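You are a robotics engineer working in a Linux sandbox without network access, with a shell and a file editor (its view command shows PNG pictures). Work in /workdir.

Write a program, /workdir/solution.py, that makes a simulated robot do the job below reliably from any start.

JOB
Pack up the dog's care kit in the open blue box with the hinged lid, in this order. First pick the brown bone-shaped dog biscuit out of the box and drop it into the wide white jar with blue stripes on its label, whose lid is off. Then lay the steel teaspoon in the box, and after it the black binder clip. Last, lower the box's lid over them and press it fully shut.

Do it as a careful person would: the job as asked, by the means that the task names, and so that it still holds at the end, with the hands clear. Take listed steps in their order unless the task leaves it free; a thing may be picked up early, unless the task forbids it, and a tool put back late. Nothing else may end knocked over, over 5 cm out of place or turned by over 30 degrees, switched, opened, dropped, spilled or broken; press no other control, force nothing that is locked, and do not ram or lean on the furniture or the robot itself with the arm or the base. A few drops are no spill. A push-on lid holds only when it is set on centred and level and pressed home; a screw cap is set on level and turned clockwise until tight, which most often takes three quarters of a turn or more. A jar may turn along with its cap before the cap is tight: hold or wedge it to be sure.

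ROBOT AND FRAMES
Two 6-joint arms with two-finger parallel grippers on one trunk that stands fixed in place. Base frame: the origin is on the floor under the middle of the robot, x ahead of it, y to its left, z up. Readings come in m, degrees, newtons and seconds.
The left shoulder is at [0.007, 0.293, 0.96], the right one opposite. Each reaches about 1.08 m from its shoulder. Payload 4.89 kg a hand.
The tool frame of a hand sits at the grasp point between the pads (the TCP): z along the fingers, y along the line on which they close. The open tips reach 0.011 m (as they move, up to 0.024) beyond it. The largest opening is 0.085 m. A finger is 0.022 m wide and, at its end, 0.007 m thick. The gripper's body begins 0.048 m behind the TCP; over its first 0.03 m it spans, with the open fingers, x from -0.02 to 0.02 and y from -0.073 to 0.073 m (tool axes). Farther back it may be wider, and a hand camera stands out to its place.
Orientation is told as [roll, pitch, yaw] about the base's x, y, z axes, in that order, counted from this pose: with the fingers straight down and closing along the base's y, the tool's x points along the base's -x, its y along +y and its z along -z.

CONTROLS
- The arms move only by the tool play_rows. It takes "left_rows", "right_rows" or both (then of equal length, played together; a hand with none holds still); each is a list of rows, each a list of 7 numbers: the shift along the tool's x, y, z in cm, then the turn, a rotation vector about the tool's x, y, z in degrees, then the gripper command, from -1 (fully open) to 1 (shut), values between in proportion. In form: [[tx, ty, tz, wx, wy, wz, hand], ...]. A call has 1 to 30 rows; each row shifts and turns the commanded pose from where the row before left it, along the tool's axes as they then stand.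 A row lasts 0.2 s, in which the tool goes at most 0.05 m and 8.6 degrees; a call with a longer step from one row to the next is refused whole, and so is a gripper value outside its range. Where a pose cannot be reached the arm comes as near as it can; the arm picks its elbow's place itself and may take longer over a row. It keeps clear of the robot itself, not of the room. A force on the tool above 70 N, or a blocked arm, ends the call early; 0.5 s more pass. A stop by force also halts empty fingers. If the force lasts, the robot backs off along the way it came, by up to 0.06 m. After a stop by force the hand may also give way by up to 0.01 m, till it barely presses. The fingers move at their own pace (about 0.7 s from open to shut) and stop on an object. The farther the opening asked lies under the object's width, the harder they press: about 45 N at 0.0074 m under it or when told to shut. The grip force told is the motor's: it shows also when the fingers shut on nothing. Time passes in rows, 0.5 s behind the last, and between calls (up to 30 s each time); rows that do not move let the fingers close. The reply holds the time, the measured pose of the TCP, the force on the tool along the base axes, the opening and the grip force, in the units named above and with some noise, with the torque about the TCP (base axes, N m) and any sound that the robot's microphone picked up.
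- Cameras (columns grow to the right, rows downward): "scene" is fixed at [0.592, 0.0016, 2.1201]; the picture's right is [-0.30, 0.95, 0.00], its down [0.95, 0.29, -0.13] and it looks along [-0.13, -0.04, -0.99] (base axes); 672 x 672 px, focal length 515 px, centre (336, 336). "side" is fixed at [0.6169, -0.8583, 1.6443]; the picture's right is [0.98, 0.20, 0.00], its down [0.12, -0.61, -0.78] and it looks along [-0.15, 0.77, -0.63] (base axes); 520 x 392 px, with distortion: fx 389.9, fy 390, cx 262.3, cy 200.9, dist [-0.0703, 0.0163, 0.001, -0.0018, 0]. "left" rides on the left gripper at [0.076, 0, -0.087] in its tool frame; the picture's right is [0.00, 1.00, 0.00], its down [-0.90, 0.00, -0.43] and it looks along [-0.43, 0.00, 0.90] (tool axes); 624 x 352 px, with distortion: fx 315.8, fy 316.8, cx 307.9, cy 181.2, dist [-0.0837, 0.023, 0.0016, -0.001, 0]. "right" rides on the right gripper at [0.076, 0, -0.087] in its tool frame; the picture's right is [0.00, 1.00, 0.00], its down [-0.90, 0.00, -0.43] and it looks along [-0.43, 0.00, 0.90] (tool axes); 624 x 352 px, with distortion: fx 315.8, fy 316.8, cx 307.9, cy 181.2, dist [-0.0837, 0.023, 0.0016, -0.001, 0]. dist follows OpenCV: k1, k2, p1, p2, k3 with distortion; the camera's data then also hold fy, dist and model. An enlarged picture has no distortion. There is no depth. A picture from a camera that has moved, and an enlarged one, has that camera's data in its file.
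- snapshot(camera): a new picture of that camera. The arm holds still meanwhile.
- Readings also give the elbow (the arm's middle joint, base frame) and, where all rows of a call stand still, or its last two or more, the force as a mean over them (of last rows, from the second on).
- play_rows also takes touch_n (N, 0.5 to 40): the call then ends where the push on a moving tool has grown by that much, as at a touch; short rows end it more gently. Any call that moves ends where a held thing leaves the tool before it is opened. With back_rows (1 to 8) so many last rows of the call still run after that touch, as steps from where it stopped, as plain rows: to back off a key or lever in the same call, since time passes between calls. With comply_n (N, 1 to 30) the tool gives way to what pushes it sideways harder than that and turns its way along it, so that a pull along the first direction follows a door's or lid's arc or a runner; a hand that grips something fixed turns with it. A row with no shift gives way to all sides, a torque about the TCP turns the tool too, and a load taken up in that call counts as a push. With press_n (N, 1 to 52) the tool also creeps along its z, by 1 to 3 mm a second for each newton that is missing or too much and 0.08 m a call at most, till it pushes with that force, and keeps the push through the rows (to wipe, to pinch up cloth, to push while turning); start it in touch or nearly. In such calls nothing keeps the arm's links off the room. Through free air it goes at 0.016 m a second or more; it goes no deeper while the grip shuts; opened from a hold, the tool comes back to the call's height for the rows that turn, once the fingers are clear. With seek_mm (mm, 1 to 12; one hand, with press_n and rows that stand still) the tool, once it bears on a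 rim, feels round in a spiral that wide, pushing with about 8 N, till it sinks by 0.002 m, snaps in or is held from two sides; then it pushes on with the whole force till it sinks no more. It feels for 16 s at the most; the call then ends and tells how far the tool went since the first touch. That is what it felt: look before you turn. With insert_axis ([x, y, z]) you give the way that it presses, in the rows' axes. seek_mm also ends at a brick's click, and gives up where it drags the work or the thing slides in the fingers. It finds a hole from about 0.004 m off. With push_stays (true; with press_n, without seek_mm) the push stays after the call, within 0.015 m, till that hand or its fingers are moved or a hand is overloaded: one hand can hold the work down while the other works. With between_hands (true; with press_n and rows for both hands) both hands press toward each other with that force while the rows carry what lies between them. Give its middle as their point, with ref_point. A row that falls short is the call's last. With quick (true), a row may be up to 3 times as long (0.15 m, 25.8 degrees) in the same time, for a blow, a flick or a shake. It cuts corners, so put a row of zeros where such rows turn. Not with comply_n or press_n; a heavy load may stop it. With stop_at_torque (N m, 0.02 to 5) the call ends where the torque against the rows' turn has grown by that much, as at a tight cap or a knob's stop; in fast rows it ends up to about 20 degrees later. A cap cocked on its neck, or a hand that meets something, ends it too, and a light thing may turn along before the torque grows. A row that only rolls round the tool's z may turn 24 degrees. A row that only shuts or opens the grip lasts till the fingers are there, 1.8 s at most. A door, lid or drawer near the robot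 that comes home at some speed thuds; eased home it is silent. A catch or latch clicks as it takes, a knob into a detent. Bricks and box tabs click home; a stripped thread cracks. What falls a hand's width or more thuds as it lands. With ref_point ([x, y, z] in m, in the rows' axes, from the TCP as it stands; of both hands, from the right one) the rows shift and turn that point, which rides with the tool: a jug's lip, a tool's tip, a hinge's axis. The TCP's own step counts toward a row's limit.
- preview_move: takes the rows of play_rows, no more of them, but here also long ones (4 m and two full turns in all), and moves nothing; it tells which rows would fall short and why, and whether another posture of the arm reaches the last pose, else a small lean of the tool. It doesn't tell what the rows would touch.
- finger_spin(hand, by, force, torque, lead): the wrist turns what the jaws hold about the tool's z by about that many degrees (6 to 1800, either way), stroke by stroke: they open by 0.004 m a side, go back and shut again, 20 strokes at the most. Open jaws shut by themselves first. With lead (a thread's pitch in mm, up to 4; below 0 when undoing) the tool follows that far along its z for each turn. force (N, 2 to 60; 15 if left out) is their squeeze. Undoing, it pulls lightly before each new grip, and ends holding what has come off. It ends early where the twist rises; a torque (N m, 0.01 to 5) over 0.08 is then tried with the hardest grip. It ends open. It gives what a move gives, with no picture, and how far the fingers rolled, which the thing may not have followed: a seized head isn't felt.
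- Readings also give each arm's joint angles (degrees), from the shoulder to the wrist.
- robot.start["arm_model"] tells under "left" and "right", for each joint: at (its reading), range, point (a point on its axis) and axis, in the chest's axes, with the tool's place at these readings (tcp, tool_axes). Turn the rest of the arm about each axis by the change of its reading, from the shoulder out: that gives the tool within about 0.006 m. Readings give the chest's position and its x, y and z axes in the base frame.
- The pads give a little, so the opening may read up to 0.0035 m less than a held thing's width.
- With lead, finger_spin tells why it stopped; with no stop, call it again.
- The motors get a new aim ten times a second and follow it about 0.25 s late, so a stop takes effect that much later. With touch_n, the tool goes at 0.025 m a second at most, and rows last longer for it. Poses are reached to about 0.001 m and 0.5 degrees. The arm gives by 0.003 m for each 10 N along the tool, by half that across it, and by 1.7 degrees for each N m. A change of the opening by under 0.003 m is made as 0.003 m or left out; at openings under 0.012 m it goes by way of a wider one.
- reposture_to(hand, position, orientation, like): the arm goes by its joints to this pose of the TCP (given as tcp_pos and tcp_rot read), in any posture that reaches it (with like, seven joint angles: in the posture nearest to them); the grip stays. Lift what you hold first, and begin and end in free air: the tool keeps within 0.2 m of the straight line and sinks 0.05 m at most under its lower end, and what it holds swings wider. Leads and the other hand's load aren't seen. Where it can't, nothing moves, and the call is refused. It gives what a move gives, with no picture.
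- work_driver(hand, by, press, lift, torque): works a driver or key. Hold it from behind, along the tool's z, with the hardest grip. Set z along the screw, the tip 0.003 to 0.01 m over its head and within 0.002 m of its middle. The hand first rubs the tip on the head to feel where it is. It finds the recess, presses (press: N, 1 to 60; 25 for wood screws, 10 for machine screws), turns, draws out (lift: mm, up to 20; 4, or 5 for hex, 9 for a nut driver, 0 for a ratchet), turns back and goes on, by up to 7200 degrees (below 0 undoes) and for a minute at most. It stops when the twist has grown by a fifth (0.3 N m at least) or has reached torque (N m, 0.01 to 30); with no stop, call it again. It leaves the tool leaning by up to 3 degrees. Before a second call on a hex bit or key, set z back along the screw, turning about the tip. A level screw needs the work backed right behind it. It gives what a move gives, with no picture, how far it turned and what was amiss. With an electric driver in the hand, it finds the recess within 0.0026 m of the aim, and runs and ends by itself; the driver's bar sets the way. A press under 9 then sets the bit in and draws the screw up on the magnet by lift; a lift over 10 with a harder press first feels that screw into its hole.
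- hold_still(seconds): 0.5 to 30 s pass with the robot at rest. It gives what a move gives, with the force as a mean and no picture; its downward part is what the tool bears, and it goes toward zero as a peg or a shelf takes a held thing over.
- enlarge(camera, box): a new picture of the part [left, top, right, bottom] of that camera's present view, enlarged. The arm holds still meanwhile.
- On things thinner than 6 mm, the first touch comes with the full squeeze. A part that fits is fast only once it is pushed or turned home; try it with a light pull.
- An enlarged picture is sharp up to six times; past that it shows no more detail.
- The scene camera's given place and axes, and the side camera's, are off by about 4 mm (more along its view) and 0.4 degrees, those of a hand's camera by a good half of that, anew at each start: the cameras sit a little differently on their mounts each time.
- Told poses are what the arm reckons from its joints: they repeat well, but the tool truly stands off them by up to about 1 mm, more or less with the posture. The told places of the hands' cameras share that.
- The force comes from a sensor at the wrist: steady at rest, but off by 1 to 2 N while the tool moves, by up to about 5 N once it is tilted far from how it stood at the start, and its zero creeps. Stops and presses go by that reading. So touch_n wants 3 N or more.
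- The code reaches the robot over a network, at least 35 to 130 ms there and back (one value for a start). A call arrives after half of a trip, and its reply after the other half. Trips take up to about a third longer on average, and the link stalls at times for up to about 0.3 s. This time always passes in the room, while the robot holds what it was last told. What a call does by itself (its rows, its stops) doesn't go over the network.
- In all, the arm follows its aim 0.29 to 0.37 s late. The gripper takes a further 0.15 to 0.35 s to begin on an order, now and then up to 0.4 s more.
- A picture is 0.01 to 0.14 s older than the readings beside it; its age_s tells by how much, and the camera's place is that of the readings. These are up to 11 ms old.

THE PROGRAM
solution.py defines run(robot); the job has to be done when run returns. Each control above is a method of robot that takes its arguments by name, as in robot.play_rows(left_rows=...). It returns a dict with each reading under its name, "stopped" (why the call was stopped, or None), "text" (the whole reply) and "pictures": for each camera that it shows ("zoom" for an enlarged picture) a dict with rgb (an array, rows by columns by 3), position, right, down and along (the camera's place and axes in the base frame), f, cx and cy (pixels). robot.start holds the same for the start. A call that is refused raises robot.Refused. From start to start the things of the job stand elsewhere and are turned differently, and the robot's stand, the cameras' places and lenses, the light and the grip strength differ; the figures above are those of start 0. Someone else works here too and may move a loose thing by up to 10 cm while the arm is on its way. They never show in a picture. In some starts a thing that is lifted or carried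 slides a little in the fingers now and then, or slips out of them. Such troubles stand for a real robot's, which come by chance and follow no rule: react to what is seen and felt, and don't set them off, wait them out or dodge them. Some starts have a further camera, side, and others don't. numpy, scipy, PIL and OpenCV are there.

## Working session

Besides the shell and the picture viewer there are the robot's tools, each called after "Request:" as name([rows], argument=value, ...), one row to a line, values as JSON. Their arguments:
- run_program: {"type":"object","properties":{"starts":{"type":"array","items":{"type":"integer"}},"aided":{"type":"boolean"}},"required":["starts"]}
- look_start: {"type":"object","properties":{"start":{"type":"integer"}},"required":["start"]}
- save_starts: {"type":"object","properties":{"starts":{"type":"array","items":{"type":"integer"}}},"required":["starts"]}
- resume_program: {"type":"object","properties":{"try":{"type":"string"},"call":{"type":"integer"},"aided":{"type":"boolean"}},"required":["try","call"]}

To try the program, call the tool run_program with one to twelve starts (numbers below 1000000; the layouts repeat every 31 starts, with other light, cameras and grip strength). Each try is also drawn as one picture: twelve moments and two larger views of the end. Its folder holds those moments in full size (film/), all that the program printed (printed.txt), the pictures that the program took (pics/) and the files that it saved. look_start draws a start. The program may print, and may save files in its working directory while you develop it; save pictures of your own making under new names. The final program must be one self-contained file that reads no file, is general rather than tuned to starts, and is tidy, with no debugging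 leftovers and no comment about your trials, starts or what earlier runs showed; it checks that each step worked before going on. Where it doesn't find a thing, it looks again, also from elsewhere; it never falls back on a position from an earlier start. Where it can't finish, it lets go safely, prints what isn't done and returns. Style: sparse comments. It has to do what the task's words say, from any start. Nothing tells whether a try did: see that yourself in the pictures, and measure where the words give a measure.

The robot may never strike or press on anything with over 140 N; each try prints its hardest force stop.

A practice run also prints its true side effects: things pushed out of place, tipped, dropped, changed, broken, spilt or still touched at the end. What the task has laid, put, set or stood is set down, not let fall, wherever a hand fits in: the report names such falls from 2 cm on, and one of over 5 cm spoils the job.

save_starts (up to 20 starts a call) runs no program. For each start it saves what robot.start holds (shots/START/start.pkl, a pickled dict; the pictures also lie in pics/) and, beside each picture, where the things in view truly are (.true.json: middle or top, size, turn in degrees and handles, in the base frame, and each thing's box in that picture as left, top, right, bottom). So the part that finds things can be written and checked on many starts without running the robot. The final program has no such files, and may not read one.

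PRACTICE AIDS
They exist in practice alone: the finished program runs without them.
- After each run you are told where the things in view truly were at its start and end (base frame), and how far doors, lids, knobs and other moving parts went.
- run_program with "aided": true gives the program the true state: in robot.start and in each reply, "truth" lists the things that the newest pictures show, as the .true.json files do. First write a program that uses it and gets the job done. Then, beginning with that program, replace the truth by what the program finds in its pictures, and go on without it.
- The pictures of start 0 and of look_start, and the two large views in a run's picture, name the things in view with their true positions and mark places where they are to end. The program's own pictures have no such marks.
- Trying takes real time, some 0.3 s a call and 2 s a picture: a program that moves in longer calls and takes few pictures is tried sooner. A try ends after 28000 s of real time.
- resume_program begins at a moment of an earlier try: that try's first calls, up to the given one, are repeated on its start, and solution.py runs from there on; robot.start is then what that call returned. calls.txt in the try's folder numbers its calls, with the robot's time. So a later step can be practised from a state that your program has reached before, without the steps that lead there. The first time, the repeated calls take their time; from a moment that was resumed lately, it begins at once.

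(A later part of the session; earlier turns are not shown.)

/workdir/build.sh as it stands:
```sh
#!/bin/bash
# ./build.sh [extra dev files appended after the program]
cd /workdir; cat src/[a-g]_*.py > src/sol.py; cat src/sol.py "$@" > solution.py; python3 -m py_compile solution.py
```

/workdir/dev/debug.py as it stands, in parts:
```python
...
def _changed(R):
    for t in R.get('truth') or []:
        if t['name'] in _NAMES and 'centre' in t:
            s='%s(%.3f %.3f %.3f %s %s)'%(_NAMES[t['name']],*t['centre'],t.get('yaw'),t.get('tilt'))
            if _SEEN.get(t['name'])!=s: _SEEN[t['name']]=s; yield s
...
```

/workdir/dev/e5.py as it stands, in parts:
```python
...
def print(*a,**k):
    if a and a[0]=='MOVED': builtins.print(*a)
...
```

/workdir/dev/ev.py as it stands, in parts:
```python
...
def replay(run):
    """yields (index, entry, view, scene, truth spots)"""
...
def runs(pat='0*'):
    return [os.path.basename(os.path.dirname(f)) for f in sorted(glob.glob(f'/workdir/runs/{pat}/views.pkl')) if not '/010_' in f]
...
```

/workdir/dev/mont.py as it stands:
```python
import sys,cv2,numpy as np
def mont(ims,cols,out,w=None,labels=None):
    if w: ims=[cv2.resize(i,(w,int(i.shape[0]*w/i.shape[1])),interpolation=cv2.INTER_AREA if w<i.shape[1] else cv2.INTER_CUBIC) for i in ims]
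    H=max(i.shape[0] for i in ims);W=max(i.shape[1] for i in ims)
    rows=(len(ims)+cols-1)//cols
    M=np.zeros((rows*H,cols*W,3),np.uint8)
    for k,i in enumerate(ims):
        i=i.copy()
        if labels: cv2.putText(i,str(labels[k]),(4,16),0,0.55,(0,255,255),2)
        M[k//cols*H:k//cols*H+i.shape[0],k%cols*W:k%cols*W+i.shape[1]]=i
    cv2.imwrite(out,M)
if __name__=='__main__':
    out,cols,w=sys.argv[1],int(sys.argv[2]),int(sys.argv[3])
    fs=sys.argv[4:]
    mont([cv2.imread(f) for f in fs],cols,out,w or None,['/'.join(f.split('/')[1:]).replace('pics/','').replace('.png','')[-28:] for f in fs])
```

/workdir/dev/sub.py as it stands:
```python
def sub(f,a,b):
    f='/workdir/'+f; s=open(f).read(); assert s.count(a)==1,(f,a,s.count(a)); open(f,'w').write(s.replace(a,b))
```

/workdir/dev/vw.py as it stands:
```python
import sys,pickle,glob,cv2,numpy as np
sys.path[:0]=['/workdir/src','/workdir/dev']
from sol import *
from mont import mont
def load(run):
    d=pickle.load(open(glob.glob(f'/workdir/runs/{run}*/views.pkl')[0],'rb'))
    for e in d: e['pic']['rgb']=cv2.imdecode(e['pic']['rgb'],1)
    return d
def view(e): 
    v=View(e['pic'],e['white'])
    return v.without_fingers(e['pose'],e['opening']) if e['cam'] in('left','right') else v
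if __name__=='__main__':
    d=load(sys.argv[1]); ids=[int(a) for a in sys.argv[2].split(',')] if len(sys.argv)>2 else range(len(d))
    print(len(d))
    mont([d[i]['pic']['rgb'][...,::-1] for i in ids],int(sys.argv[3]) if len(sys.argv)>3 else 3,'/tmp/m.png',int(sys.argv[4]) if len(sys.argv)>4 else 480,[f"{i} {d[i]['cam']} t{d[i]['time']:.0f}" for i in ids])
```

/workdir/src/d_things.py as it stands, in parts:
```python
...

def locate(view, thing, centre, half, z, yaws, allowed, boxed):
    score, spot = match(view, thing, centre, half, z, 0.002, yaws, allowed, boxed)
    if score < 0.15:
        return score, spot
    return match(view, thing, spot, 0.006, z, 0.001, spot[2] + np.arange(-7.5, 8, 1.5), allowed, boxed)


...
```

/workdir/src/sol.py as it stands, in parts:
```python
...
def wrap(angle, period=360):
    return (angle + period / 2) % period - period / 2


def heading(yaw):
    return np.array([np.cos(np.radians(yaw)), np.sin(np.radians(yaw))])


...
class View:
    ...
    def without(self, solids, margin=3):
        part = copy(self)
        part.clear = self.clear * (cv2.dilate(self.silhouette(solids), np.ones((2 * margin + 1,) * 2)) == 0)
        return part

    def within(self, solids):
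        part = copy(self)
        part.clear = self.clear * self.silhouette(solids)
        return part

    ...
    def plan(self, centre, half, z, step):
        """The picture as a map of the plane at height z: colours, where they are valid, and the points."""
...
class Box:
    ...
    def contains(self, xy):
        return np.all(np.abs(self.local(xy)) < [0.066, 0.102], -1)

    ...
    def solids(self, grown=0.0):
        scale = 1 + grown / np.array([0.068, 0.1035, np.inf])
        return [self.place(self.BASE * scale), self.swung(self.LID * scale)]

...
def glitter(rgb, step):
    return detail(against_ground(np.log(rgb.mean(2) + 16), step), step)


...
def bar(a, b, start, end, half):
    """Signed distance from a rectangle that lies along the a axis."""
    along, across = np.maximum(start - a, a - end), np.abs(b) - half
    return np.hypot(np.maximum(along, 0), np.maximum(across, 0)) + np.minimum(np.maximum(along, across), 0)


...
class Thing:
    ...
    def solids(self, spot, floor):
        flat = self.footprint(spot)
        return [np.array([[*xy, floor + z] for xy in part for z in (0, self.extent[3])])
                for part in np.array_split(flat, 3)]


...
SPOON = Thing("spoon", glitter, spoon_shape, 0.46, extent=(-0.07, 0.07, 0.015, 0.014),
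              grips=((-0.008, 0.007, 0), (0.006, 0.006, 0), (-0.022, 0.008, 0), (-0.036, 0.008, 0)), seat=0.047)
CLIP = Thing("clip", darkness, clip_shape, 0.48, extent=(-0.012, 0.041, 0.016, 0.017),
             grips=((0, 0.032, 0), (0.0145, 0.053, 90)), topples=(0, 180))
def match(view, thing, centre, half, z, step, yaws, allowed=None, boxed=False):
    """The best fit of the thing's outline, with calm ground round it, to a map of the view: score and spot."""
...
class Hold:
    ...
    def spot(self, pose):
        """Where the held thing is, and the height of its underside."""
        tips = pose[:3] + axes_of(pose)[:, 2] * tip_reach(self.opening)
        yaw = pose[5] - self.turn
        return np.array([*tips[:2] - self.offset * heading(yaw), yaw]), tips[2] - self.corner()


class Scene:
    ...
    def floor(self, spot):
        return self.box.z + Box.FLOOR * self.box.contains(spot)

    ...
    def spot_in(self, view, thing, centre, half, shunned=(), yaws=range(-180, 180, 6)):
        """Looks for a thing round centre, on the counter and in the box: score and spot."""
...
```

```bash
cd /workdir && cat dev/data.py dev/common.py; sed -n 1,40p dev/e6.py; ls runs/*/views.pkl | wc -l; nproc
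```

```text
import pickle,cv2,numpy as np,glob
def loadd(s,run='008'):
    D=pickle.load(open(f'/workdir/runs/{run}_start{s}/data.pkl','rb'))
    for d in D:
        p=d['pic'];p['rgb']=cv2.imdecode(p['rgb'],1)
        for k,v in p.items():
            if isinstance(v,(list,tuple)): p[k]=np.array(v)
    return D
S=[32,33,35,36,37,40,42,45]
import pickle,json,glob,numpy as np,cv2
def load(i):
    s=pickle.load(open(f'/workdir/shots/{i}/start.pkl','rb'))
    T={}
    for f in glob.glob(f'/workdir/shots/{i}/pics/*.true.json'):
        for t in json.load(open(f))['things']: T[t['name']]=t
    return s,T
def loadpic(f):
    p=json.load(open(f.replace('.png','.json')))
    p={k:(np.array(v) if isinstance(v,list) else v) for k,v in p.items()}
    p['rgb']=cv2.imread(f)[...,::-1].copy()
    return p
def project(p,P):
    d=np.asarray(P,float)-p['position']
    z=d@p['along'];x=d@p['right']/z;y=d@p['down']/z
    if 'dist' in p:
        k1,k2,p1,p2,k3=p['dist'];r=x*x+y*y;s=1+r*(k1+r*(k2+r*k3))
        x,y=x*s+2*p1*x*y+p2*(r+2*x*x),y*s+p1*(r+2*y*y)+2*p2*x*y
    return np.stack([p['cx']+p['f']*x,p['cy']+p.get('fy',p['f'])*y],-1)
def ortho(p,x0,x1,y0,y1,z,res):
    X,Y=np.meshgrid(np.arange(x1,x0,-res),np.arange(y1,y0,-res),indexing='ij')
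    uv=project(p,np.stack([X,Y,np.full_like(X,z)],-1)).astype(np.float32)-0.5
    return cv2.remap(p['rgb'],uv[...,0],uv[...,1],cv2.INTER_CUBIC)
def ray(p,u,v):
    K=np.array([[p['f'],0,p['cx']],[0,p.get('fy',p['f']),p['cy']],[0,0,1.]])
    x,y=cv2.undistortPoints(np.array([[[u,v]]],float),K,np.array(p.get('dist',[0,0,0,0,0]),float))[0,0]
    return p['along']+x*p['right']+y*p['down']
import sys;sys.path.insert(0,'/workdir/dev')
from ev import *
import sol
V=eval(sys.argv[1])
def one(run):
    out=[];cnt={}
    for i,e,v,sc,T in replay(run):
        out.append(('edge',round(sc.edge-sc.box.x,3))) if i==3 else None
        if e['held'] or e['time']>260: continue
        far=e['cam']=='scene' or e['pose'][2]>1.2
        for n in('spoon','clip'):
            if n not in T: continue
            s,t=T[n]
            if t['centre'][2]>0.93 or sc.box.contains(s): continue
            if far:
                if e['cam']=='right' or (n=='clip' and 'spoon' not in e['spots']) or (n=='spoon' and e['time']<30): continue
                c,h=np.array([sc.edge+0.2,0]),(0.21,0.7)
            else:
                if e['pose'][2]<0.97 or n not in e['spots']: continue
                c,h=e['spots'][n],0.12
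            k='scene' if e['cam']=='scene' else 'far' if far else 'close'
            cnt[n,k]=cnt.get((n,k),0)+1
            if cnt[n,k]>(1 if far else 3): continue
            for tune in V:
                sol.TUNE[:]=tune
                a,p=sc.spot_in(v,TH[n],s,0.025) if np.all(np.abs(s-np.r_[c[:2],0])[:2]<h) else (None,None)
                b,q=sc.spot_in(v,TH[n],c,h,[np.r_[s[:2]+k*heading(s[2]),0] for k in np.arange(-.12,.121,.02)])
                err=None if p is None else (np.linalg.norm((p-s)[:2]),abs(wrap(p[2]-s[2])))
                out.append((run,i,n,k,a,err,b,q,tune))
    return out
if __name__=='__main__':
    rs=runs('014*')+runs('017*')+runs('019*')+runs('008_start4*')
    R=sum(Pool(2).map(one,rs,1),[]);print(sorted(x[1] for x in R if x[0]=='edge'));R=[x for x in R if x[0]!='edge'];pickle.dump(R,open('/tmp/e6.pkl','wb'))
    for n in('spoon','clip'):
        for k in('scene','far','close'):
          for tune in V:
            r=[x for x in R if x[2]==n and x[3]==k and x[8]==tune]
            print(n,k,tune,'true',' '.join('%.2f'%x[4] for x in sorted([x for x in r if x[4] is not None],key=lambda x:x[4])[:6]),'| false',' '.join('%.2f'%x[6] for x in sorted(r,key=lambda x:-x[6])[:6]),'| flips',sum(x[5][1]>90 for x in r if x[5]),'off',sum(x[5][0]>0.01 for x in r if x[5]),'of',len(r))
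98
2
```

```bash
cd /workdir && cat dev/ev.py; ls -d runs/*/views.pkl | sed 's/runs.//; s/_start.*//' | uniq -c
```

```text
import sys;sys.path.insert(0,'/workdir/dev')
from vw import *
import os
from multiprocessing import Pool
cv2.setNumThreads(1)
TH={'biscuit':BISCUIT,'spoon':SPOON,'clip':CLIP,'jar':JAR}
NM={'dog biscuit':'biscuit','teaspoon':'spoon','bag clip':'clip','chew jar':'jar'}
def true_spot(n,t):
    x,y=t['centre'][:2];yaw=t.get('yaw') or 0
    if n=='clip': yaw+=90;return np.array([*np.array([x,y])-0.0145*heading(yaw),yaw])
    return np.array([x,y,yaw])
def replay(run):
    """yields (index, entry, view, scene, truth spots)"""
    d=load(run);T={};sc=None
    for i,e in enumerate(d):
        for t in e['truth'] or []:
            if t['name'] in NM and 'centre' in t: T[NM[t['name']]]=t
        v=view(e)
        if e['box']:
            if sc is None: sc=Scene(Box(*e['box']),[view(x) for x in d[:i]])
            sc.box=Box(*e['box']);sc.spots={TH[k]:s for k,s in e['spots'].items()}
            if e['cam']!='scene': sc.carve(v)
            yield i,e,v,sc,{n:(true_spot(n,t),t) for n,t in T.items()}
def runs(pat='0*'):
    return [os.path.basename(os.path.dirname(f)) for f in sorted(glob.glob(f'/workdir/runs/{pat}/views.pkl')) if not '/010_' in f]
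def hull(sc,xy):
    ix=int(round((xy[0]-sc.cells[0,0,0,0])/0.01));iy=int(round((xy[1]+0.8)/0.01))
    if ix<0 or ix>=len(sc.cells) or iy>=160 or iy<0: return 0
    return int(np.logical_and.accumulate(~sc.empty[ix,iy]).sum())
      2 009
      1 010
      1 011
      3 013
     10 014
      1 015
      1 016
     12 017
      1 018
      9 019
      8 020
      1 021
      1 023
      1 024
      1 025
      4 026
      1 027
      1 028
      1 029
      1 030
     10 031
      6 032
      6 033
      1 034
      1 035
     12 036
      1 038
```

```bash
cd /workdir && cat > dev/e7.py <<'EOF'
import sys;sys.path.insert(0,'/workdir/dev')
from ev import *
def one(run):
    out=[]
    for i,e,v,sc,T in replay(run):
        if 'clip' not in T or e['cam']=='scene': continue
        s,t=T['clip']
        if (t.get('tilt') or 0)>15: continue
        pose=e['pose']
        if np.linalg.norm(pose[:2]-s[:2])>0.05 or pose[2]>1.12: continue
        if e['held']==['clip']:
            z=t['centre'][2]
            r=[]
            for boxed in (False,True):
                vv=v
                if boxed:
                    vv=v.within(sc.box.solids(-0.006)[:1])
                    if SPOON in sc.spots: vv=vv.without(SPOON.solids(sc.spots[SPOON],sc.floor(sc.spots[SPOON])))
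                r+=[match(vv,CLIP,s,0.008,z,0.001,[s[2]+f],None,boxed)[0] for f in (0,180)]
            out.append((run,i,'held',r))
        elif not e['held'] and not sc.box.contains(s):
            r=[sc.spot_in(v,CLIP,s,0.012,yaws=[s[2]+f])[0] for f in (0,180)]
            k='high' if pose[2]>1.02 else 'hover' if pose[2]>0.96 else 'down'
            out.append((run,i,k,r,round(s[0]-sc.edge,3)))
    return out
if __name__=='__main__':
    R=sum(Pool(2).map(one,runs(),1),[]);pickle.dump(R,open('/tmp/e7.pkl','wb'))
    for k in('high','hover','down'):
        r=sorted([x for x in R if x[2]==k],key=lambda x:x[3][0]-x[3][1])
        print(k,len(r),'median margin %.2f'%np.median([x[3][0]-x[3][1] for x in r]))
        for x in r[:6]: print('  ',x[0],x[1],'%.2f %.2f'%tuple(x[3]),x[4])
    for j in (0,2):
        r=sorted([x for x in R if x[2]=='held'],key=lambda x:x[3][j]-x[3][j+1])
        print('held',j,len(r),'median margin %.2f'%np.median([x[3][j]-x[3][j+1] for x in r]))
        for x in r[:6]: print('  ',x[0],x[1],'%.2f %.2f'%tuple(x[3][j:j+2]))
EOF
time python3 dev/e7.py
```

```text
high 85 median margin 0.12
   032_start70 34 0.71 0.73 0.025
   038_start101 25 0.72 0.71 0.025
   019_start56 20 0.77 0.74 0.034
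   036_start87 22 0.80 0.76 0.034
   026_start63 82 0.36 0.31 0.175
   036_start95 22 0.81 0.75 0.04
hover 75 median margin 0.14
   032_start70 35 0.75 0.73 0.025
   038_start101 26 0.73 0.69 0.025
   036_start87 23 0.77 0.71 0.034
   026_start64 31 0.76 0.69 0.045
   019_start56 21 0.76 0.69 0.034
   036_start95 23 0.80 0.71 0.04
down 73 median margin 0.11
   026_start64 32 0.55 0.55 0.045
   032_start70 36 0.62 0.62 0.025
   038_start101 27 0.61 0.60 0.025
   011_start32 25 0.59 0.57 0.155
   019_start32 30 0.59 0.57 0.17
   019_start56 22 0.62 0.59 0.034
held 0 68 median margin 0.00
   020_start45 47 0.00 0.07
   016_start43 25 0.00 0.07
   019_start59 28 0.00 0.07
   017_start44 23 0.01 0.07
   036_start95 25 0.00 0.07
   031_start84 23 0.00 0.06
held 2 68 median margin 0.01
   036_start81 30 0.53 0.57
   036_start96 30 0.53 0.57
   036_start92 28 0.55 0.58
   036_start83 23 0.53 0.57
   020_start58 24 0.40 0.43
   036_start82 23 0.52 0.55
real	2m28.970s
user	4m34.922s
sys	0m18.077s
```

```bash
cd /workdir && cat > dev/e8.py <<'EOF'
import sys;sys.path.insert(0,'/workdir/dev')
from ev import *
def wires(view,spot,z):
    step=0.001
    rgb,valid,points=view.plan(spot,0.07,z,step)
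    d=points[...,:2]-spot[:2];a,b=d@heading(spot[2]),d@heading(spot[2]+90)
    level=np.log(rgb.mean(2)+16)
    out=[]
    g=glitter(rgb,step)
    band=np.abs(ndimage.gaussian_filter(level,0.6)-ndimage.gaussian_filter(level,1.8))
    for m in (g,band):
        for sg in (1,-1):
            zone=valid&(bar(sg*a,b,0.022,0.041,0.009)<0)
            out.append(m[zone].mean() if zone.any() else 0)
    return out,np.uint8(np.clip(rgb*valid[...,None],0,255))
def one(run):
    out=[]
    for i,e,v,sc,T in replay(run):
        if 'clip' not in T or e['cam']=='scene': continue
        s,t=T['clip']
        if (t.get('tilt') or 0)>15 or t['centre'][2]>0.93: continue
        pose=e['pose']
        if np.linalg.norm(pose[:2]-s[:2])>0.05 or pose[2]>1.12 or pose[2]<0.96: continue
        if not e['held'] and not sc.box.contains(s):
            drop = [np.array(list(product((sc.edge - 0.12, sc.edge + 0.002), (y, y + 0.05), (sc.box.z,)))) for y in np.arange(-0.8, 0.8, 0.05)]
            r,im=wires(v.without(sc.box.solids(0.007)+drop),s,sc.box.z+0.008)
            k='high' if pose[2]>1.02 else 'hover'
            out.append((run,i,k,r,round(s[0]-sc.edge,3),im))
    return out
if __name__=='__main__':
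    R=sum(Pool(2).map(one,runs(),1),[]);pickle.dump(R,open('/tmp/e8.pkl','wb'))
    for k in('high','hover'):
      for j in (0,2):
        r=sorted([x for x in R if x[2]==k],key=lambda x:x[3][j]/(x[3][j+1]+1e-3))
        print(k,j,len(r),'median %.3f %.3f'%tuple(np.median([x[3][j:j+2] for x in r],0)))
        for x in r[:6]: print('  ',x[0],x[1],'%.3f %.3f'%tuple(x[3][j:j+2]),x[4])
    ims=[x[5] for x in R if x[4]<0.046 and x[2]=='high'][:12]
    ims=[cv2.resize(i[:140,:140],None,fx=2,fy=2) for i in ims]
    while len(ims)%4: ims.append(ims[0]*0)
    cv2.imwrite('/tmp/m.png',np.vstack([np.hstack(ims[i:i+4]) for i in range(0,len(ims),4)])[...,::-1])
EOF
time python3 dev/e8.py
```

```text
high 0 85 median 0.585 0.072
   020_start62 20 0.605 0.224 0.134
   017_start37 25 0.435 0.134 0.308
   017_start37 27 0.490 0.136 0.308
   031_start72 20 0.584 0.160 0.133
   019_start58 24 0.754 0.203 0.02
   031_start88 24 0.657 0.171 0.06
high 2 85 median 0.036 0.005
   017_start37 25 0.022 0.007 0.308
   017_start37 27 0.023 0.007 0.308
   014_start37 22 0.021 0.006 0.306
   017_start37 26 0.023 0.006 0.308
   020_start37 22 0.026 0.006 0.303
   026_start64 30 0.030 0.006 0.045
hover 0 75 median 0.610 0.052
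   019_start58 25 0.704 0.260 0.02
   020_start37 24 0.568 0.144 0.303
   031_start89 21 0.696 0.156 0.02
   036_start82 21 0.639 0.141 0.199
   036_start83 21 0.548 0.117 0.139
   017_start49 23 0.436 0.092 0.317
hover 2 75 median 0.042 0.005
   020_start37 24 0.029 0.007 0.303
   036_start81 28 0.043 0.008 0.194
   014_start37 23 0.032 0.006 0.306
   036_start83 21 0.037 0.007 0.139
   031_start72 21 0.039 0.007 0.133
   020_start58 22 0.046 0.008 0.038
real	1m56.313s
user	3m32.047s
sys	0m16.237s
```

View /tmp/m.png

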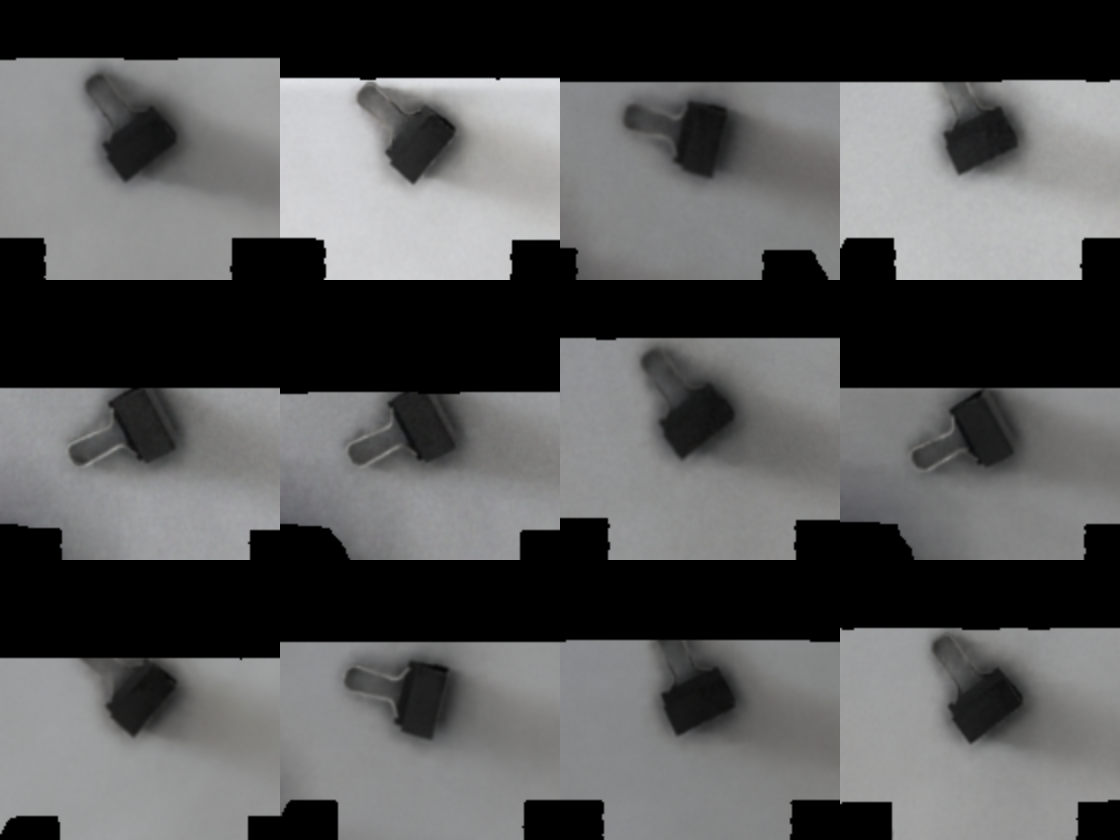

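```bash
cd /workdir/dev && python3 - <<'EOF'
from sub import sub
sub('src/d_things.py','''def locate(view, thing, centre, half, z, yaws, allowed, boxed):
    score, spot = match(view, thing, centre, half, z, 0.002, yaws, allowed, boxed)
    if score < 0.15:
        return score, spot
    return match(view, thing, spot, 0.006, z, 0.001, spot[2] + np.arange(-7.5, 8, 1.5), allowed, boxed)
''','''def toward_wires(view, spot, z):
    """The clip's body looks alike from both ends: its spot, turned to the end at which the thin wires show."""
    rgb, valid, points = view.plan(spot, 0.07, z, 0.001)
    a, b = ((points[..., :2] - spot[:2]) @ heading(spot[2] + turn) for turn in (0, 90))
    fine = np.where(valid, glitter(rgb, 0.001), 0.3)
    ahead, behind = (fine[bar(end * a, b, 0.022, 0.041, 0.009) < 0].mean() for end in (1, -1))
    return np.r_[spot[:2], wrap(spot[2] + 180)] if behind > 1.5 * ahead else spot


def locate(view, thing, centre, half, z, yaws, allowed, boxed):
    score, spot = match(view, thing, centre, half, z, 0.002, yaws, allowed, boxed)
    if score < 0.15:
        return score, spot
    score, spot = match(view, thing, spot, 0.006, z, 0.001, spot[2] + np.arange(-7.5, 8, 1.5), allowed, boxed)
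    if thing is CLIP and score > 0.15 and not boxed and np.ptp(yaws) > 180:
        spot = toward_wires(view, spot, z)
    return score, spot
''')
EOF
cd /workdir && ./build.sh && cat > dev/e9.py <<'EOF'
import sys;sys.path.insert(0,'/workdir/dev')
from ev import *
def one(run):
    out=[]
    for i,e,v,sc,T in replay(run):
        if 'clip' not in T or e['cam']=='scene': continue
        s,t=T['clip']
        if (t.get('tilt') or 0)>15 or t['centre'][2]>0.93: continue
        pose=e['pose']
        if np.linalg.norm(pose[:2]-s[:2])>0.1 or pose[2]>1.2 or pose[2]<1.02: continue
        if not e['held'] and not sc.box.contains(s):
            a,p=sc.spot_in(v,CLIP,s,0.12)
            out.append((run,i,round(a,2),round(1000*np.linalg.norm((p-s)[:2]),1),round(abs(wrap(p[2]-s[2])))))
    return out
if __name__=='__main__':
    R=sum(Pool(2).map(one,runs(),1),[])
    print(len(R));print(sorted(R,key=lambda x:-x[4])[:6]);print(sorted(R,key=lambda x:-x[3])[:4])
EOF
time python3 dev/e9.py
```

```text
93
[('026_start63', 21, 0.44, np.float64(26.4), 138), ('026_start63', 40, 0.47, np.float64(24.2), 136), ('026_start63', 61, 0.39, np.float64(25.5), 136), ('026_start63', 89, 0.38, np.float64(23.2), 123), ('026_start63', 109, 0.37, np.float64(24.2), 123), ('026_start63', 82, 0.45, np.float64(23.1), 112)]
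[('026_start63', 21, 0.44, np.float64(26.4), 138), ('026_start63', 61, 0.39, np.float64(25.5), 136), ('026_start63', 40, 0.47, np.float64(24.2), 136), ('026_start63', 109, 0.37, np.float64(24.2), 123)]
real	2m26.929s
user	4m33.695s
sys	0m16.628s
```

```bash
cd /workdir && cat runs/026_start63/printed.txt | head -20; grep -n "C(" runs/026_start63/log.txt | cut -c1-160 | head; grep -n "spot_in v21 \|spot_in v40 " runs/026_start63/log.txt | cut -c1-200; grep -c "_DROP" runs/026_start63/solution.py; sed -i 's/print(len(R));/R=[x for x in R if x[0]!="026_start63"];print(len(R));/' dev/e9.py; python3 dev/e9.py; python3 dev/vw.py 026_start63 21,40 2 624
```

```text
{'spoon': 0.10101289033024045, 'clip': 0.09987073082962433, 'biscuit': None}
Trouble: the spoon slipped out of the fingers.
Trouble: the spoon was not found.
Trouble: the spoon was not found.
Trouble: the spoon was not found.
Trouble: the spoon was not found.
Trouble: the spoon was not found.
Not done: lay the spoon in the box, lay the clip in the box, shut the lid.
2:2 LOOK 0 left B(0.570 -0.090 0.925 0.0 0) J(0.481 -0.339 0.966 -118.0 0) S(0.652 0.110 0.922 -81.0 0) C(0.586 0.261 0.923 81.0 0) X(0.570 -0.090 0.936 -90.0 0
157:170 spot_in v21 spoon [.6100 .3070 -98] .1200 > (.3736,[.6090 .3050 -96])
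304:357 spot_in v40 spoon [.6130 .3010 -98] .1200 > (.3967,[.6180 .3030 -106])
4
86
[('014_start37', 22, 0.78, np.float64(4.1), 9), ('019_start59', 25, 0.71, np.float64(5.0), 9), ('024_start57', 13, 0.72, np.float64(4.5), 9), ('031_start68', 20, 0.76, np.float64(3.6), 9), ('032_start57', 35, 0.74, np.float64(4.5), 9), ('013_start34', 20, 0.72, np.float64(2.8), 8)]
[('019_start61', 20, 0.77, np.float64(6.7), 2), ('036_start83', 11, 0.85, np.float64(6.0), 0), ('031_start89', 20, 0.68, np.float64(5.8), 1), ('036_start90', 25, 0.81, np.float64(5.4), 0)]
110
```

View /tmp/m.png

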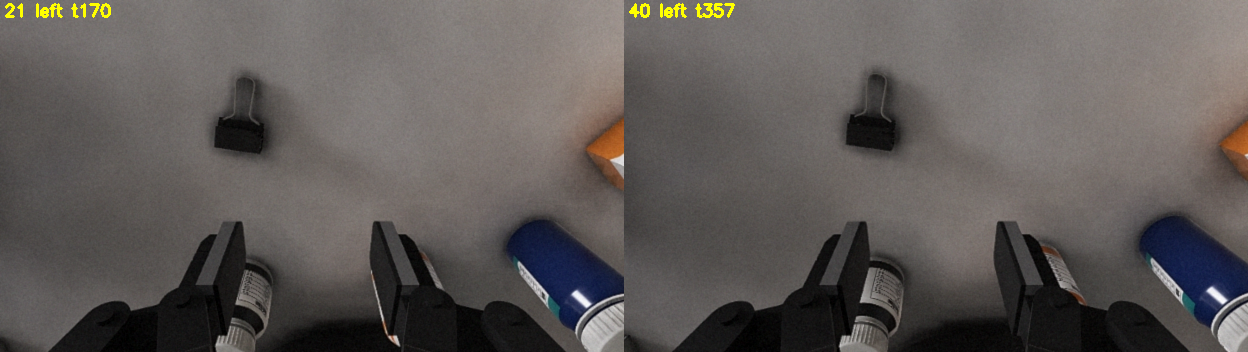

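```bash
cd /workdir && ./build.sh && grep -c "_LOG\|_DROP" solution.py; awk 'length>120' solution.py | wc -l; diff dev/solution_037.py solution.py
```

```text
0
0
462a463,471
> def toward_wires(view, spot, z):
>     """The clip's body looks alike from both ends: its spot, turned to the end at which the thin wires show."""
>     rgb, valid, points = view.plan(spot, 0.07, z, 0.001)
>     a, b = ((points[..., :2] - spot[:2]) @ heading(spot[2] + turn) for turn in (0, 90))
>     fine = np.where(valid, glitter(rgb, 0.001), 0.3)
>     ahead, behind = (fine[bar(end * a, b, 0.022, 0.041, 0.009) < 0].mean() for end in (1, -1))
>     return np.r_[spot[:2], wrap(spot[2] + 180)] if behind > 1.5 * ahead else spot
> 
> 
467c476,479
<     return match(view, thing, spot, 0.006, z, 0.001, spot[2] + np.arange(-7.5, 8, 1.5), allowed, boxed)
---
>     score, spot = match(view, thing, spot, 0.006, z, 0.001, spot[2] + np.arange(-7.5, 8, 1.5), allowed, boxed)
>     if thing is CLIP and score > 0.15 and not boxed and np.ptp(yaws) > 180:
>         spot = toward_wires(view, spot, z)
>     return score, spot
```

Request:
run_program(starts=[112,113,114,115,116,117,118,119,120,121,122,132], aided=false)

```text
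start 112: the program ran to its end; ended at 270 s after 156 calls; force stops 0; side effects: none; picture: runs/039_start112/film.png
truly, at the start (base frame, m): dog biscuit middle [0.57, -0.04, 0.925], turned 0.0 degrees; chew jar middle [0.677, -0.229, 0.966], turned -110.0 degrees; teaspoon middle [0.514, 0.118, 0.922], turned 18.0 degrees; lunch box top [0.57, -0.04, 0.919], turned -90.0 degrees; bag clip middle [0.633, 0.346, 0.923], turned -104.0 degrees; lunch box lid middle [0.682, -0.04, 1.025], turned to 105.0 degrees (shut 0.0, open 105.0); lunch box middle [0.57, -0.04, 0.936], turned -90.0 degrees
truly, at the end (base frame, m): dog biscuit middle [0.677, -0.232, 0.925], turned -4.0 degrees; chew jar middle [0.677, -0.229, 0.966], turned -110.0 degrees; teaspoon middle [0.544, -0.052, 0.926], turned 90.0 degrees; lunch box top [0.571, -0.04, 0.919], turned -90.0 degrees; bag clip middle [0.592, -0.062, 0.927], turned -90.0 degrees; lunch box lid middle [0.568, -0.04, 0.982], turned to -0.0 degrees (shut 0.0, open 105.0); lid middle [0.7, 0.56, 1.014], turned 60.0 degrees; treat pouch middle [0.585, 0.63, 1.005], turned -40.0 degrees; supplement bottle middle [0.725, 0.44, 0.965], turned -10.0 degrees
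truly, parts that move: lunch box lid turns from 0 (shut) to 105 (open) degrees: 105 at the start, -0 to 105 on the way, -0 at the end; pill drawer slides from 0 (shut) to 410 (open) mm: 0 at the start, 0 to 0 on the way, 0 at the end; turntable tray turns from 0 (shut) to 360 (open) degrees: 0 at the start, 0 to 0 on the way, 0 at the end
Trouble: the spoon slipped out of the fingers.
Done: the biscuit is in the jar, the spoon and the clip are in the box, and its lid is shut.

start 113: the program ran to its end; ended at 278 s after 146 calls; force stops 0; side effects: none; picture: runs/039_start113/film.png
truly, at the start (base frame, m): dog biscuit middle [0.62, -0.04, 0.925], turned 0.0 degrees; chew jar middle [0.53, -0.248, 0.966], turned -91.0 degrees; teaspoon middle [0.566, 0.157, 0.922], turned -105.0 degrees; lunch box top [0.62, -0.04, 0.919], turned -90.0 degrees; bag clip middle [0.681, 0.158, 0.923], turned -153.0 degrees; lunch box lid middle [0.732, -0.04, 1.025], turned to 105.0 degrees (shut 0.0, open 105.0); lunch box middle [0.62, -0.04, 0.936], turned -90.0 degrees
truly, at the end (base frame, m): dog biscuit middle [0.528, -0.248, 0.925], turned 1.0 degrees; chew jar middle [0.53, -0.248, 0.966], turned -91.0 degrees; teaspoon middle [0.604, -0.039, 0.926], turned -92.0 degrees; lunch box top [0.621, -0.04, 0.919], turned -90.0 degrees; bag clip middle [0.646, -0.018, 0.927], turned -90.0 degrees; lunch box lid middle [0.618, -0.04, 0.982], turned to -0.0 degrees (shut 0.0, open 105.0)
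truly, parts that move: lunch box lid turns from 0 (shut) to 105 (open) degrees: 105 at the start, -0 to 105 on the way, -0 at the end; pill drawer slides from 0 (shut) to 410 (open) mm: 0 at the start, 0 to 0 on the way, 0 at the end
Trouble: the spoon slipped out of the fingers.
Done: the biscuit is in the jar, the spoon and the clip are in the box, and its lid is shut.

start 114: the program ran to its end; ended at 236 s after 127 calls; force stops 0; side effects: none; picture: runs/039_start114/film.png
truly, at the start (base frame, m): dog biscuit middle [0.62, -0.04, 0.925], turned 0.0 degrees; chew jar middle [0.616, -0.32, 0.966], turned -135.0 degrees; teaspoon middle [0.633, 0.248, 0.922], turned 8.0 degrees; lunch box top [0.62, -0.04, 0.919], turned -90.0 degrees; bag clip middle [0.624, 0.326, 0.923], turned -44.0 degrees; lunch box lid middle [0.732, -0.04, 1.025], turned to 105.0 degrees (shut 0.0, open 105.0); lunch box middle [0.62, -0.04, 0.936], turned -90.0 degrees
truly, at the end (base frame, m): dog biscuit middle [0.619, -0.323, 0.925], turned -1.0 degrees; chew jar middle [0.616, -0.32, 0.966], turned -135.0 degrees; teaspoon middle [0.602, -0.041, 0.926], turned 88.0 degrees; lunch box top [0.62, -0.04, 0.919], turned -90.0 degrees; bag clip middle [0.648, -0.059, 0.927], turned -90.0 degrees; lunch box lid middle [0.618, -0.04, 0.982], turned to -0.0 degrees (shut 0.0, open 105.0)
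truly, parts that move: lunch box lid turns from 0 (shut) to 105 (open) degrees: 105 at the start, -0 to 105 on the way, -0 at the end; pill drawer slides from 0 (shut) to 410 (open) mm: 0 at the start, 0 to 0 on the way, 0 at the end; turntable tray turns from 0 (shut) to 360 (open) degrees: 0 at the start, 0 to 0 on the way, 0 at the end
Done: the biscuit is in the jar, the spoon and the clip are in the box, and its lid is shut.

start 115: the program ran to its end; ended at 293 s after 155 calls; force stops 0; side effects: none; picture: runs/039_start115/film.png
truly, at the start (base frame, m): dog biscuit middle [0.62, -0.04, 0.925], turned 0.0 degrees; chew jar middle [0.733, -0.235, 0.966], turned -62.0 degrees; teaspoon middle [0.5, 0.051, 0.922], turned -80.0 degrees; lunch box top [0.62, -0.04, 0.919], turned -90.0 degrees; bag clip middle [0.648, 0.395, 0.923], turned 121.0 degrees; lunch box lid middle [0.732, -0.04, 1.025], turned to 105.0 degrees (shut 0.0, open 105.0); lunch box middle [0.62, -0.04, 0.936], turned -90.0 degrees
truly, at the end (base frame, m): dog biscuit middle [0.734, -0.237, 0.925], turned -3.0 degrees; chew jar middle [0.733, -0.235, 0.966], turned -62.0 degrees; teaspoon middle [0.601, -0.043, 0.926], turned -91.0 degrees; lunch box top [0.62, -0.04, 0.919], turned -90.0 degrees; bag clip middle [0.636, -0.043, 0.927], turned -180.0 degrees; lunch box lid middle [0.618, -0.04, 0.982], turned to -0.0 degrees (shut 0.0, open 105.0)
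truly, parts that move: lunch box lid turns from 0 (shut) to 105 (open) degrees: 105 at the start, -0 to 105 on the way, -0 at the end; pill drawer slides from 0 (shut) to 410 (open) mm: 0 at the start, 0 to 0 on the way, 0 at the end; turntable tray turns from 0 (shut) to 360 (open) degrees: 0 at the start, 0 to 0 on the way, 0 at the end
Trouble: the fingers did not come down round the biscuit.
Done: the biscuit is in the jar, the spoon and the clip are in the box, and its lid is shut.

start 116: the program ran to its end; ended at 246 s after 126 calls; force stops 0; side effects: none; picture: runs/039_start116/film.png
truly, at the start (base frame, m): dog biscuit middle [0.57, 0.01, 0.925], turned 0.0 degrees; chew jar middle [0.709, -0.202, 0.966], turned -76.0 degrees; teaspoon middle [0.625, 0.201, 0.922], turned -118.0 degrees; lunch box top [0.57, 0.01, 0.919], turned -90.0 degrees; bag clip middle [0.491, 0.229, 0.923], turned 171.0 degrees; lunch box lid middle [0.682, 0.01, 1.025], turned to 105.0 degrees (shut 0.0, open 105.0); lunch box middle [0.57, 0.01, 0.936], turned -90.0 degrees; supplement bottle middle [0.74, 0.35, 0.957], turned -20.0 degrees
truly, at the end (base frame, m): dog biscuit middle [0.706, -0.204, 0.925], turned 28.0 degrees; chew jar middle [0.709, -0.202, 0.966], turned -76.0 degrees; teaspoon middle [0.552, 0.01, 0.926], turned -91.0 degrees; lunch box top [0.571, 0.01, 0.919], turned -90.0 degrees; bag clip middle [0.587, 0.009, 0.927], turned 180.0 degrees; lunch box lid middle [0.568, 0.01, 0.982], turned to -0.0 degrees (shut 0.0, open 105.0)
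truly, parts that move: lunch box lid turns from 0 (shut) to 105 (open) degrees: 105 at the start, -0 to 105 on the way, -0 at the end; pill drawer slides from 0 (shut) to 410 (open) mm: 0 at the start, 0 to 0 on the way, 0 at the end
Done: the biscuit is in the jar, the spoon and the clip are in the box, and its lid is shut.

start 117: the program ran to its end; ended at 249 s after 130 calls; force stops 0; side effects: none; picture: runs/039_start117/film.png
truly, at the start (base frame, m): dog biscuit middle [0.57, 0.01, 0.925], turned 0.0 degrees; chew jar middle [0.634, -0.344, 0.966], turned -68.0 degrees; teaspoon middle [0.638, 0.266, 0.922], turned 132.0 degrees; lunch box top [0.57, 0.01, 0.919], turned -90.0 degrees; bag clip middle [0.518, 0.365, 0.923], turned 98.0 degrees; lunch box lid middle [0.682, 0.01, 1.025], turned to 105.0 degrees (shut 0.0, open 105.0); lunch box middle [0.57, 0.01, 0.936], turned -90.0 degrees
truly, at the end (base frame, m): dog biscuit middle [0.633, -0.348, 0.925], turned 0.0 degrees; chew jar middle [0.634, -0.344, 0.966], turned -68.0 degrees; teaspoon middle [0.556, 0.005, 0.926], turned 90.0 degrees; lunch box top [0.571, 0.01, 0.919], turned -90.0 degrees; bag clip middle [0.592, 0.005, 0.927], turned 178.0 degrees; lunch box lid middle [0.568, 0.01, 0.982], turned to -0.0 degrees (shut 0.0, open 105.0); supplement bottle middle [0.74, 0.35, 0.957], turned -20.0 degrees
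truly, parts that move: lunch box lid turns from 0 (shut) to 105 (open) degrees: 105 at the start, -0 to 105 on the way, -0 at the end; pill drawer slides from 0 (shut) to 410 (open) mm: 0 at the start, 0 to 0 on the way, 0 at the end; turntable tray turns from 0 (shut) to 360 (open) degrees: 0 at the start, 0 to 0 on the way, 0 at the end
Done: the biscuit is in the jar, the spoon and the clip are in the box, and its lid is shut.

start 118: the program ran to its end; ended at 245 s after 126 calls; force stops 0; side effects: none; picture: runs/039_start118/film.png
truly, at the start (base frame, m): dog biscuit middle [0.57, -0.09, 0.925], turned 0.0 degrees; chew jar middle [0.666, -0.274, 0.966], turned -86.0 degrees; teaspoon middle [0.553, 0.137, 0.922], turned -3.0 degrees; lunch box top [0.57, -0.09, 0.919], turned -90.0 degrees; bag clip middle [0.446, 0.337, 0.923], turned 116.0 degrees; lunch box lid middle [0.682, -0.09, 1.025], turned to 105.0 degrees (shut 0.0, open 105.0); lunch box middle [0.57, -0.09, 0.936], turned -90.0 degrees; supplement bottle middle [0.74, 0.25, 0.957], turned -20.0 degrees; supplement bottle middle [0.725, 0.39, 0.965], turned -10.0 degrees; powder tub middle [0.8, -0.46, 0.973], turned -30.0 degrees
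truly, at the end (base frame, m): dog biscuit middle [0.665, -0.276, 0.925], turned -1.0 degrees; chew jar middle [0.666, -0.274, 0.966], turned -86.0 degrees; teaspoon middle [0.553, -0.087, 0.926], turned -89.0 degrees; lunch box top [0.57, -0.09, 0.919], turned -90.0 degrees; bag clip middle [0.59, -0.073, 0.927], turned -180.0 degrees; lunch box lid middle [0.568, -0.09, 0.982], turned to -0.0 degrees (shut 0.0, open 105.0); treat pouch middle [0.585, 0.58, 1.005], turned -40.0 degrees; lid middle [0.7, 0.51, 1.014], turned 60.0 degrees; supplement bottle middle [0.725, 0.39, 0.965], turned -10.0 degrees; pill vial middle [0.7, 0.51, 0.966], turned 60.0 degrees
truly, parts that move: lunch box lid turns from 0 (shut) to 105 (open) degrees: 105 at the start, -0 to 105 on the way, -0 at the end; pill drawer slides from 0 (shut) to 410 (open) mm: 0 at the start, 0 to 0 on the way, 0 at the end; battery drawer slides from 0 (shut) to 410 (open) mm: 0 at the start, 0 to 0 on the way, 0 at the end
Done: the biscuit is in the jar, the spoon and the clip are in the box, and its lid is shut.

start 119: the program ran to its end; ended at 374 s after 210 calls; force stops 0; side effects: none; picture: runs/039_start119/film.png
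truly, at the start (base frame, m): dog biscuit middle [0.57, -0.09, 0.925], turned 0.0 degrees; chew jar middle [0.506, -0.42, 0.966], turned -61.0 degrees; teaspoon middle [0.468, -0.065, 0.922], turned -85.0 degrees; lunch box top [0.57, -0.09, 0.919], turned -90.0 degrees; bag clip middle [0.491, 0.446, 0.923], turned -177.0 degrees; lunch box lid middle [0.682, -0.09, 1.025], turned to 105.0 degrees (shut 0.0, open 105.0)
truly, at the end (base frame, m): dog biscuit middle [0.506, -0.423, 0.925], turned -7.0 degrees; chew jar middle [0.506, -0.42, 0.966], turned -61.0 degrees; teaspoon middle [0.557, -0.095, 0.926], turned -91.0 degrees; lunch box top [0.571, -0.09, 0.919], turned -90.0 degrees; bag clip middle [0.592, -0.089, 0.927], turned 179.0 degrees; lunch box lid middle [0.568, -0.09, 0.982], turned to -0.0 degrees (shut 0.0, open 105.0); treat pouch middle [0.585, 0.58, 1.005], turned -40.0 degrees; lid middle [0.7, 0.51, 1.014], turned 60.0 degrees; supplement bottle middle [0.725, 0.39, 0.965], turned -10.0 degrees; pill vial middle [0.7, 0.51, 0.966], turned 60.0 degrees
truly, parts that move: lunch box lid turns from 0 (shut) to 105 (open) degrees: 105 at the start, -0 to 105 on the way, -0 at the end; pill drawer slides from 0 (shut) to 410 (open) mm: 0 at the start, 0 to 0 on the way, 0 at the end; battery drawer slides from 0 (shut) to 410 (open) mm: 0 at the start, 0 to 0 on the way, 0 at the end; turntable tray turns from 0 (shut) to 360 (open) degrees: 0 at the start, 0 to 0 on the way, 0 at the end
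Trouble: the fingers closed beside the spoon.
Trouble: the clip slipped out of the fingers.
Trouble: the clip slipped out of the fingers.
Trouble: the clip slipped out of the fingers.
Done: the biscuit is in the jar, the spoon and the clip are in the box, and its lid is shut.

start 120: the program ran to its end; ended at 231 s after 124 calls; force stops 0; side effects: none; picture: runs/039_start120/film.png
truly, at the start (base frame, m): dog biscuit middle [0.57, 0.01, 0.925], turned 0.0 degrees; chew jar middle [0.578, -0.336, 0.966], turned -106.0 degrees; teaspoon middle [0.654, 0.219, 0.922], turned 57.0 degrees; lunch box top [0.57, 0.01, 0.919], turned -90.0 degrees; bag clip middle [0.452, 0.138, 0.923], turned -152.0 degrees; lunch box lid middle [0.682, 0.01, 1.025], turned to 105.0 degrees (shut 0.0, open 105.0)
truly, at the end (base frame, m): dog biscuit middle [0.577, -0.335, 0.925], turned 3.0 degrees; chew jar middle [0.578, -0.336, 0.966], turned -106.0 degrees; teaspoon middle [0.554, 0.012, 0.926], turned 89.0 degrees; lunch box top [0.57, 0.01, 0.919], turned -90.0 degrees; bag clip middle [0.594, -0.006, 0.927], turned -90.0 degrees; lunch box lid middle [0.568, 0.01, 0.982], turned to -0.0 degrees (shut 0.0, open 105.0); supplement bottle middle [0.74, 0.35, 0.957], turned -20.0 degrees
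truly, parts that move: lunch box lid turns from 0 (shut) to 105 (open) degrees: 105 at the start, -0 to 105 on the way, -0 at the end; pill drawer slides from 0 (shut) to 410 (open) mm: 0 at the start, 0 to 0 on the way, 0 at the end; turntable tray turns from 0 (shut) to 360 (open) degrees: 0 at the start, 0 to 0 on the way, 0 at the end
Done: the biscuit is in the jar, the spoon and the clip are in the box, and its lid is shut.

start 121: the program ran to its end; ended at 245 s after 124 calls; force stops 0; side effects: none; picture: runs/039_start121/film.png
truly, at the start (base frame, m): dog biscuit middle [0.57, -0.09, 0.925], turned 0.0 degrees; chew jar middle [0.544, -0.485, 0.966], turned -78.0 degrees; teaspoon middle [0.517, 0.203, 0.922], turned -139.0 degrees; lunch box top [0.57, -0.09, 0.919], turned -90.0 degrees; bag clip middle [0.747, 0.088, 0.923], turned 165.0 degrees; lunch box lid middle [0.682, -0.09, 1.025], turned to 105.0 degrees (shut 0.0, open 105.0); lunch box middle [0.57, -0.09, 0.936], turned -90.0 degrees
truly, at the end (base frame, m): dog biscuit middle [0.544, -0.483, 0.925], turned 3.0 degrees; chew jar middle [0.544, -0.485, 0.966], turned -78.0 degrees; teaspoon middle [0.558, -0.09, 0.926], turned -90.0 degrees; lunch box top [0.571, -0.09, 0.919], turned -90.0 degrees; bag clip middle [0.594, -0.091, 0.927], turned -180.0 degrees; lunch box lid middle [0.568, -0.09, 0.982], turned to -0.0 degrees (shut 0.0, open 105.0); treat pouch middle [0.585, 0.58, 1.005], turned -40.0 degrees; lid middle [0.7, 0.51, 1.014], turned 60.0 degrees; supplement bottle middle [0.725, 0.39, 0.965], turned -10.0 degrees; pill vial middle [0.7, 0.51, 0.966], turned 60.0 degrees
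truly, parts that move: lunch box lid turns from 0 (shut) to 105 (open) degrees: 105 at the start, -0 to 105 on the way, -0 at the end; pill drawer slides from 0 (shut) to 410 (open) mm: 0 at the start, 0 to 0 on the way, 0 at the end
Done: the biscuit is in the jar, the spoon and the clip are in the box, and its lid is shut.

start 122: the program ran to its end; ended at 238 s after 125 calls; force stops 0; side effects: none; picture: runs/039_start122/film.png
truly, at the start (base frame, m): dog biscuit middle [0.57, -0.09, 0.925], turned 0.0 degrees; chew jar middle [0.531, -0.47, 0.966], turned -54.0 degrees; teaspoon middle [0.654, 0.23, 0.922], turned -104.0 degrees; lunch box top [0.57, -0.09, 0.919], turned -90.0 degrees; bag clip middle [0.591, 0.406, 0.923], turned 31.0 degrees; lunch box lid middle [0.682, -0.09, 1.025], turned to 105.0 degrees (shut 0.0, open 105.0); lunch box middle [0.57, -0.09, 0.936], turned -90.0 degrees
truly, at the end (base frame, m): dog biscuit middle [0.532, -0.472, 0.925], turned 2.0 degrees; chew jar middle [0.531, -0.47, 0.966], turned -54.0 degrees; teaspoon middle [0.554, -0.089, 0.926], turned -92.0 degrees; lunch box top [0.571, -0.09, 0.919], turned -90.0 degrees; bag clip middle [0.593, -0.093, 0.927], turned 1.0 degrees; lunch box lid middle [0.568, -0.09, 0.982], turned to -0.0 degrees (shut 0.0, open 105.0); treat pouch middle [0.585, 0.58, 1.005], turned -40.0 degrees; lid middle [0.7, 0.51, 1.014], turned 60.0 degrees; supplement bottle middle [0.725, 0.39, 0.965], turned -10.0 degrees; pill vial middle [0.7, 0.51, 0.966], turned 60.0 degrees
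truly, parts that move: lunch box lid turns from 0 (shut) to 105 (open) degrees: 105 at the start, -0 to 105 on the way, -0 at the end; pill drawer slides from 0 (shut) to 410 (open) mm: 0 at the start, 0 to 0 on the way, 0 at the end; turntable tray turns from 0 (shut) to 360 (open) degrees: 0 at the start, 0 to 0 on the way, 0 at the end
Done: the biscuit is in the jar, the spoon and the clip are in the box, and its lid is shut.

start 132: the program ran to its end; ended at 239 s after 128 calls; force stops 0; side effects: none; picture: runs/039_start132/film.png
truly, at the start (base frame, m): dog biscuit middle [0.62, -0.04, 0.925], turned 0.0 degrees; chew jar middle [0.586, -0.398, 0.966], turned -101.0 degrees; teaspoon middle [0.595, 0.169, 0.922], turned 89.0 degrees; lunch box top [0.62, -0.04, 0.919], turned -90.0 degrees; bag clip middle [0.491, 0.348, 0.923], turned 140.0 degrees; lunch box lid middle [0.732, -0.04, 1.025], turned to 105.0 degrees (shut 0.0, open 105.0)
truly, at the end (base frame, m): dog biscuit middle [0.586, -0.398, 0.925], turned -3.0 degrees; chew jar middle [0.586, -0.398, 0.966], turned -101.0 degrees; teaspoon middle [0.605, -0.038, 0.926], turned 89.0 degrees; lunch box top [0.62, -0.04, 0.919], turned -90.0 degrees; bag clip middle [0.638, -0.041, 0.927], turned 179.0 degrees; lunch box lid middle [0.618, -0.04, 0.982], turned to -0.0 degrees (shut 0.0, open 105.0)
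truly, parts that move: lunch box lid turns from 0 (shut) to 105 (open) degrees: 105 at the start, -0 to 105 on the way, -0 at the end; pill drawer slides from 0 (shut) to 410 (open) mm: 0 at the start, 0 to 0 on the way, 0 at the end
Done: the biscuit is in the jar, the spoon and the clip are in the box, and its lid is shut.
```

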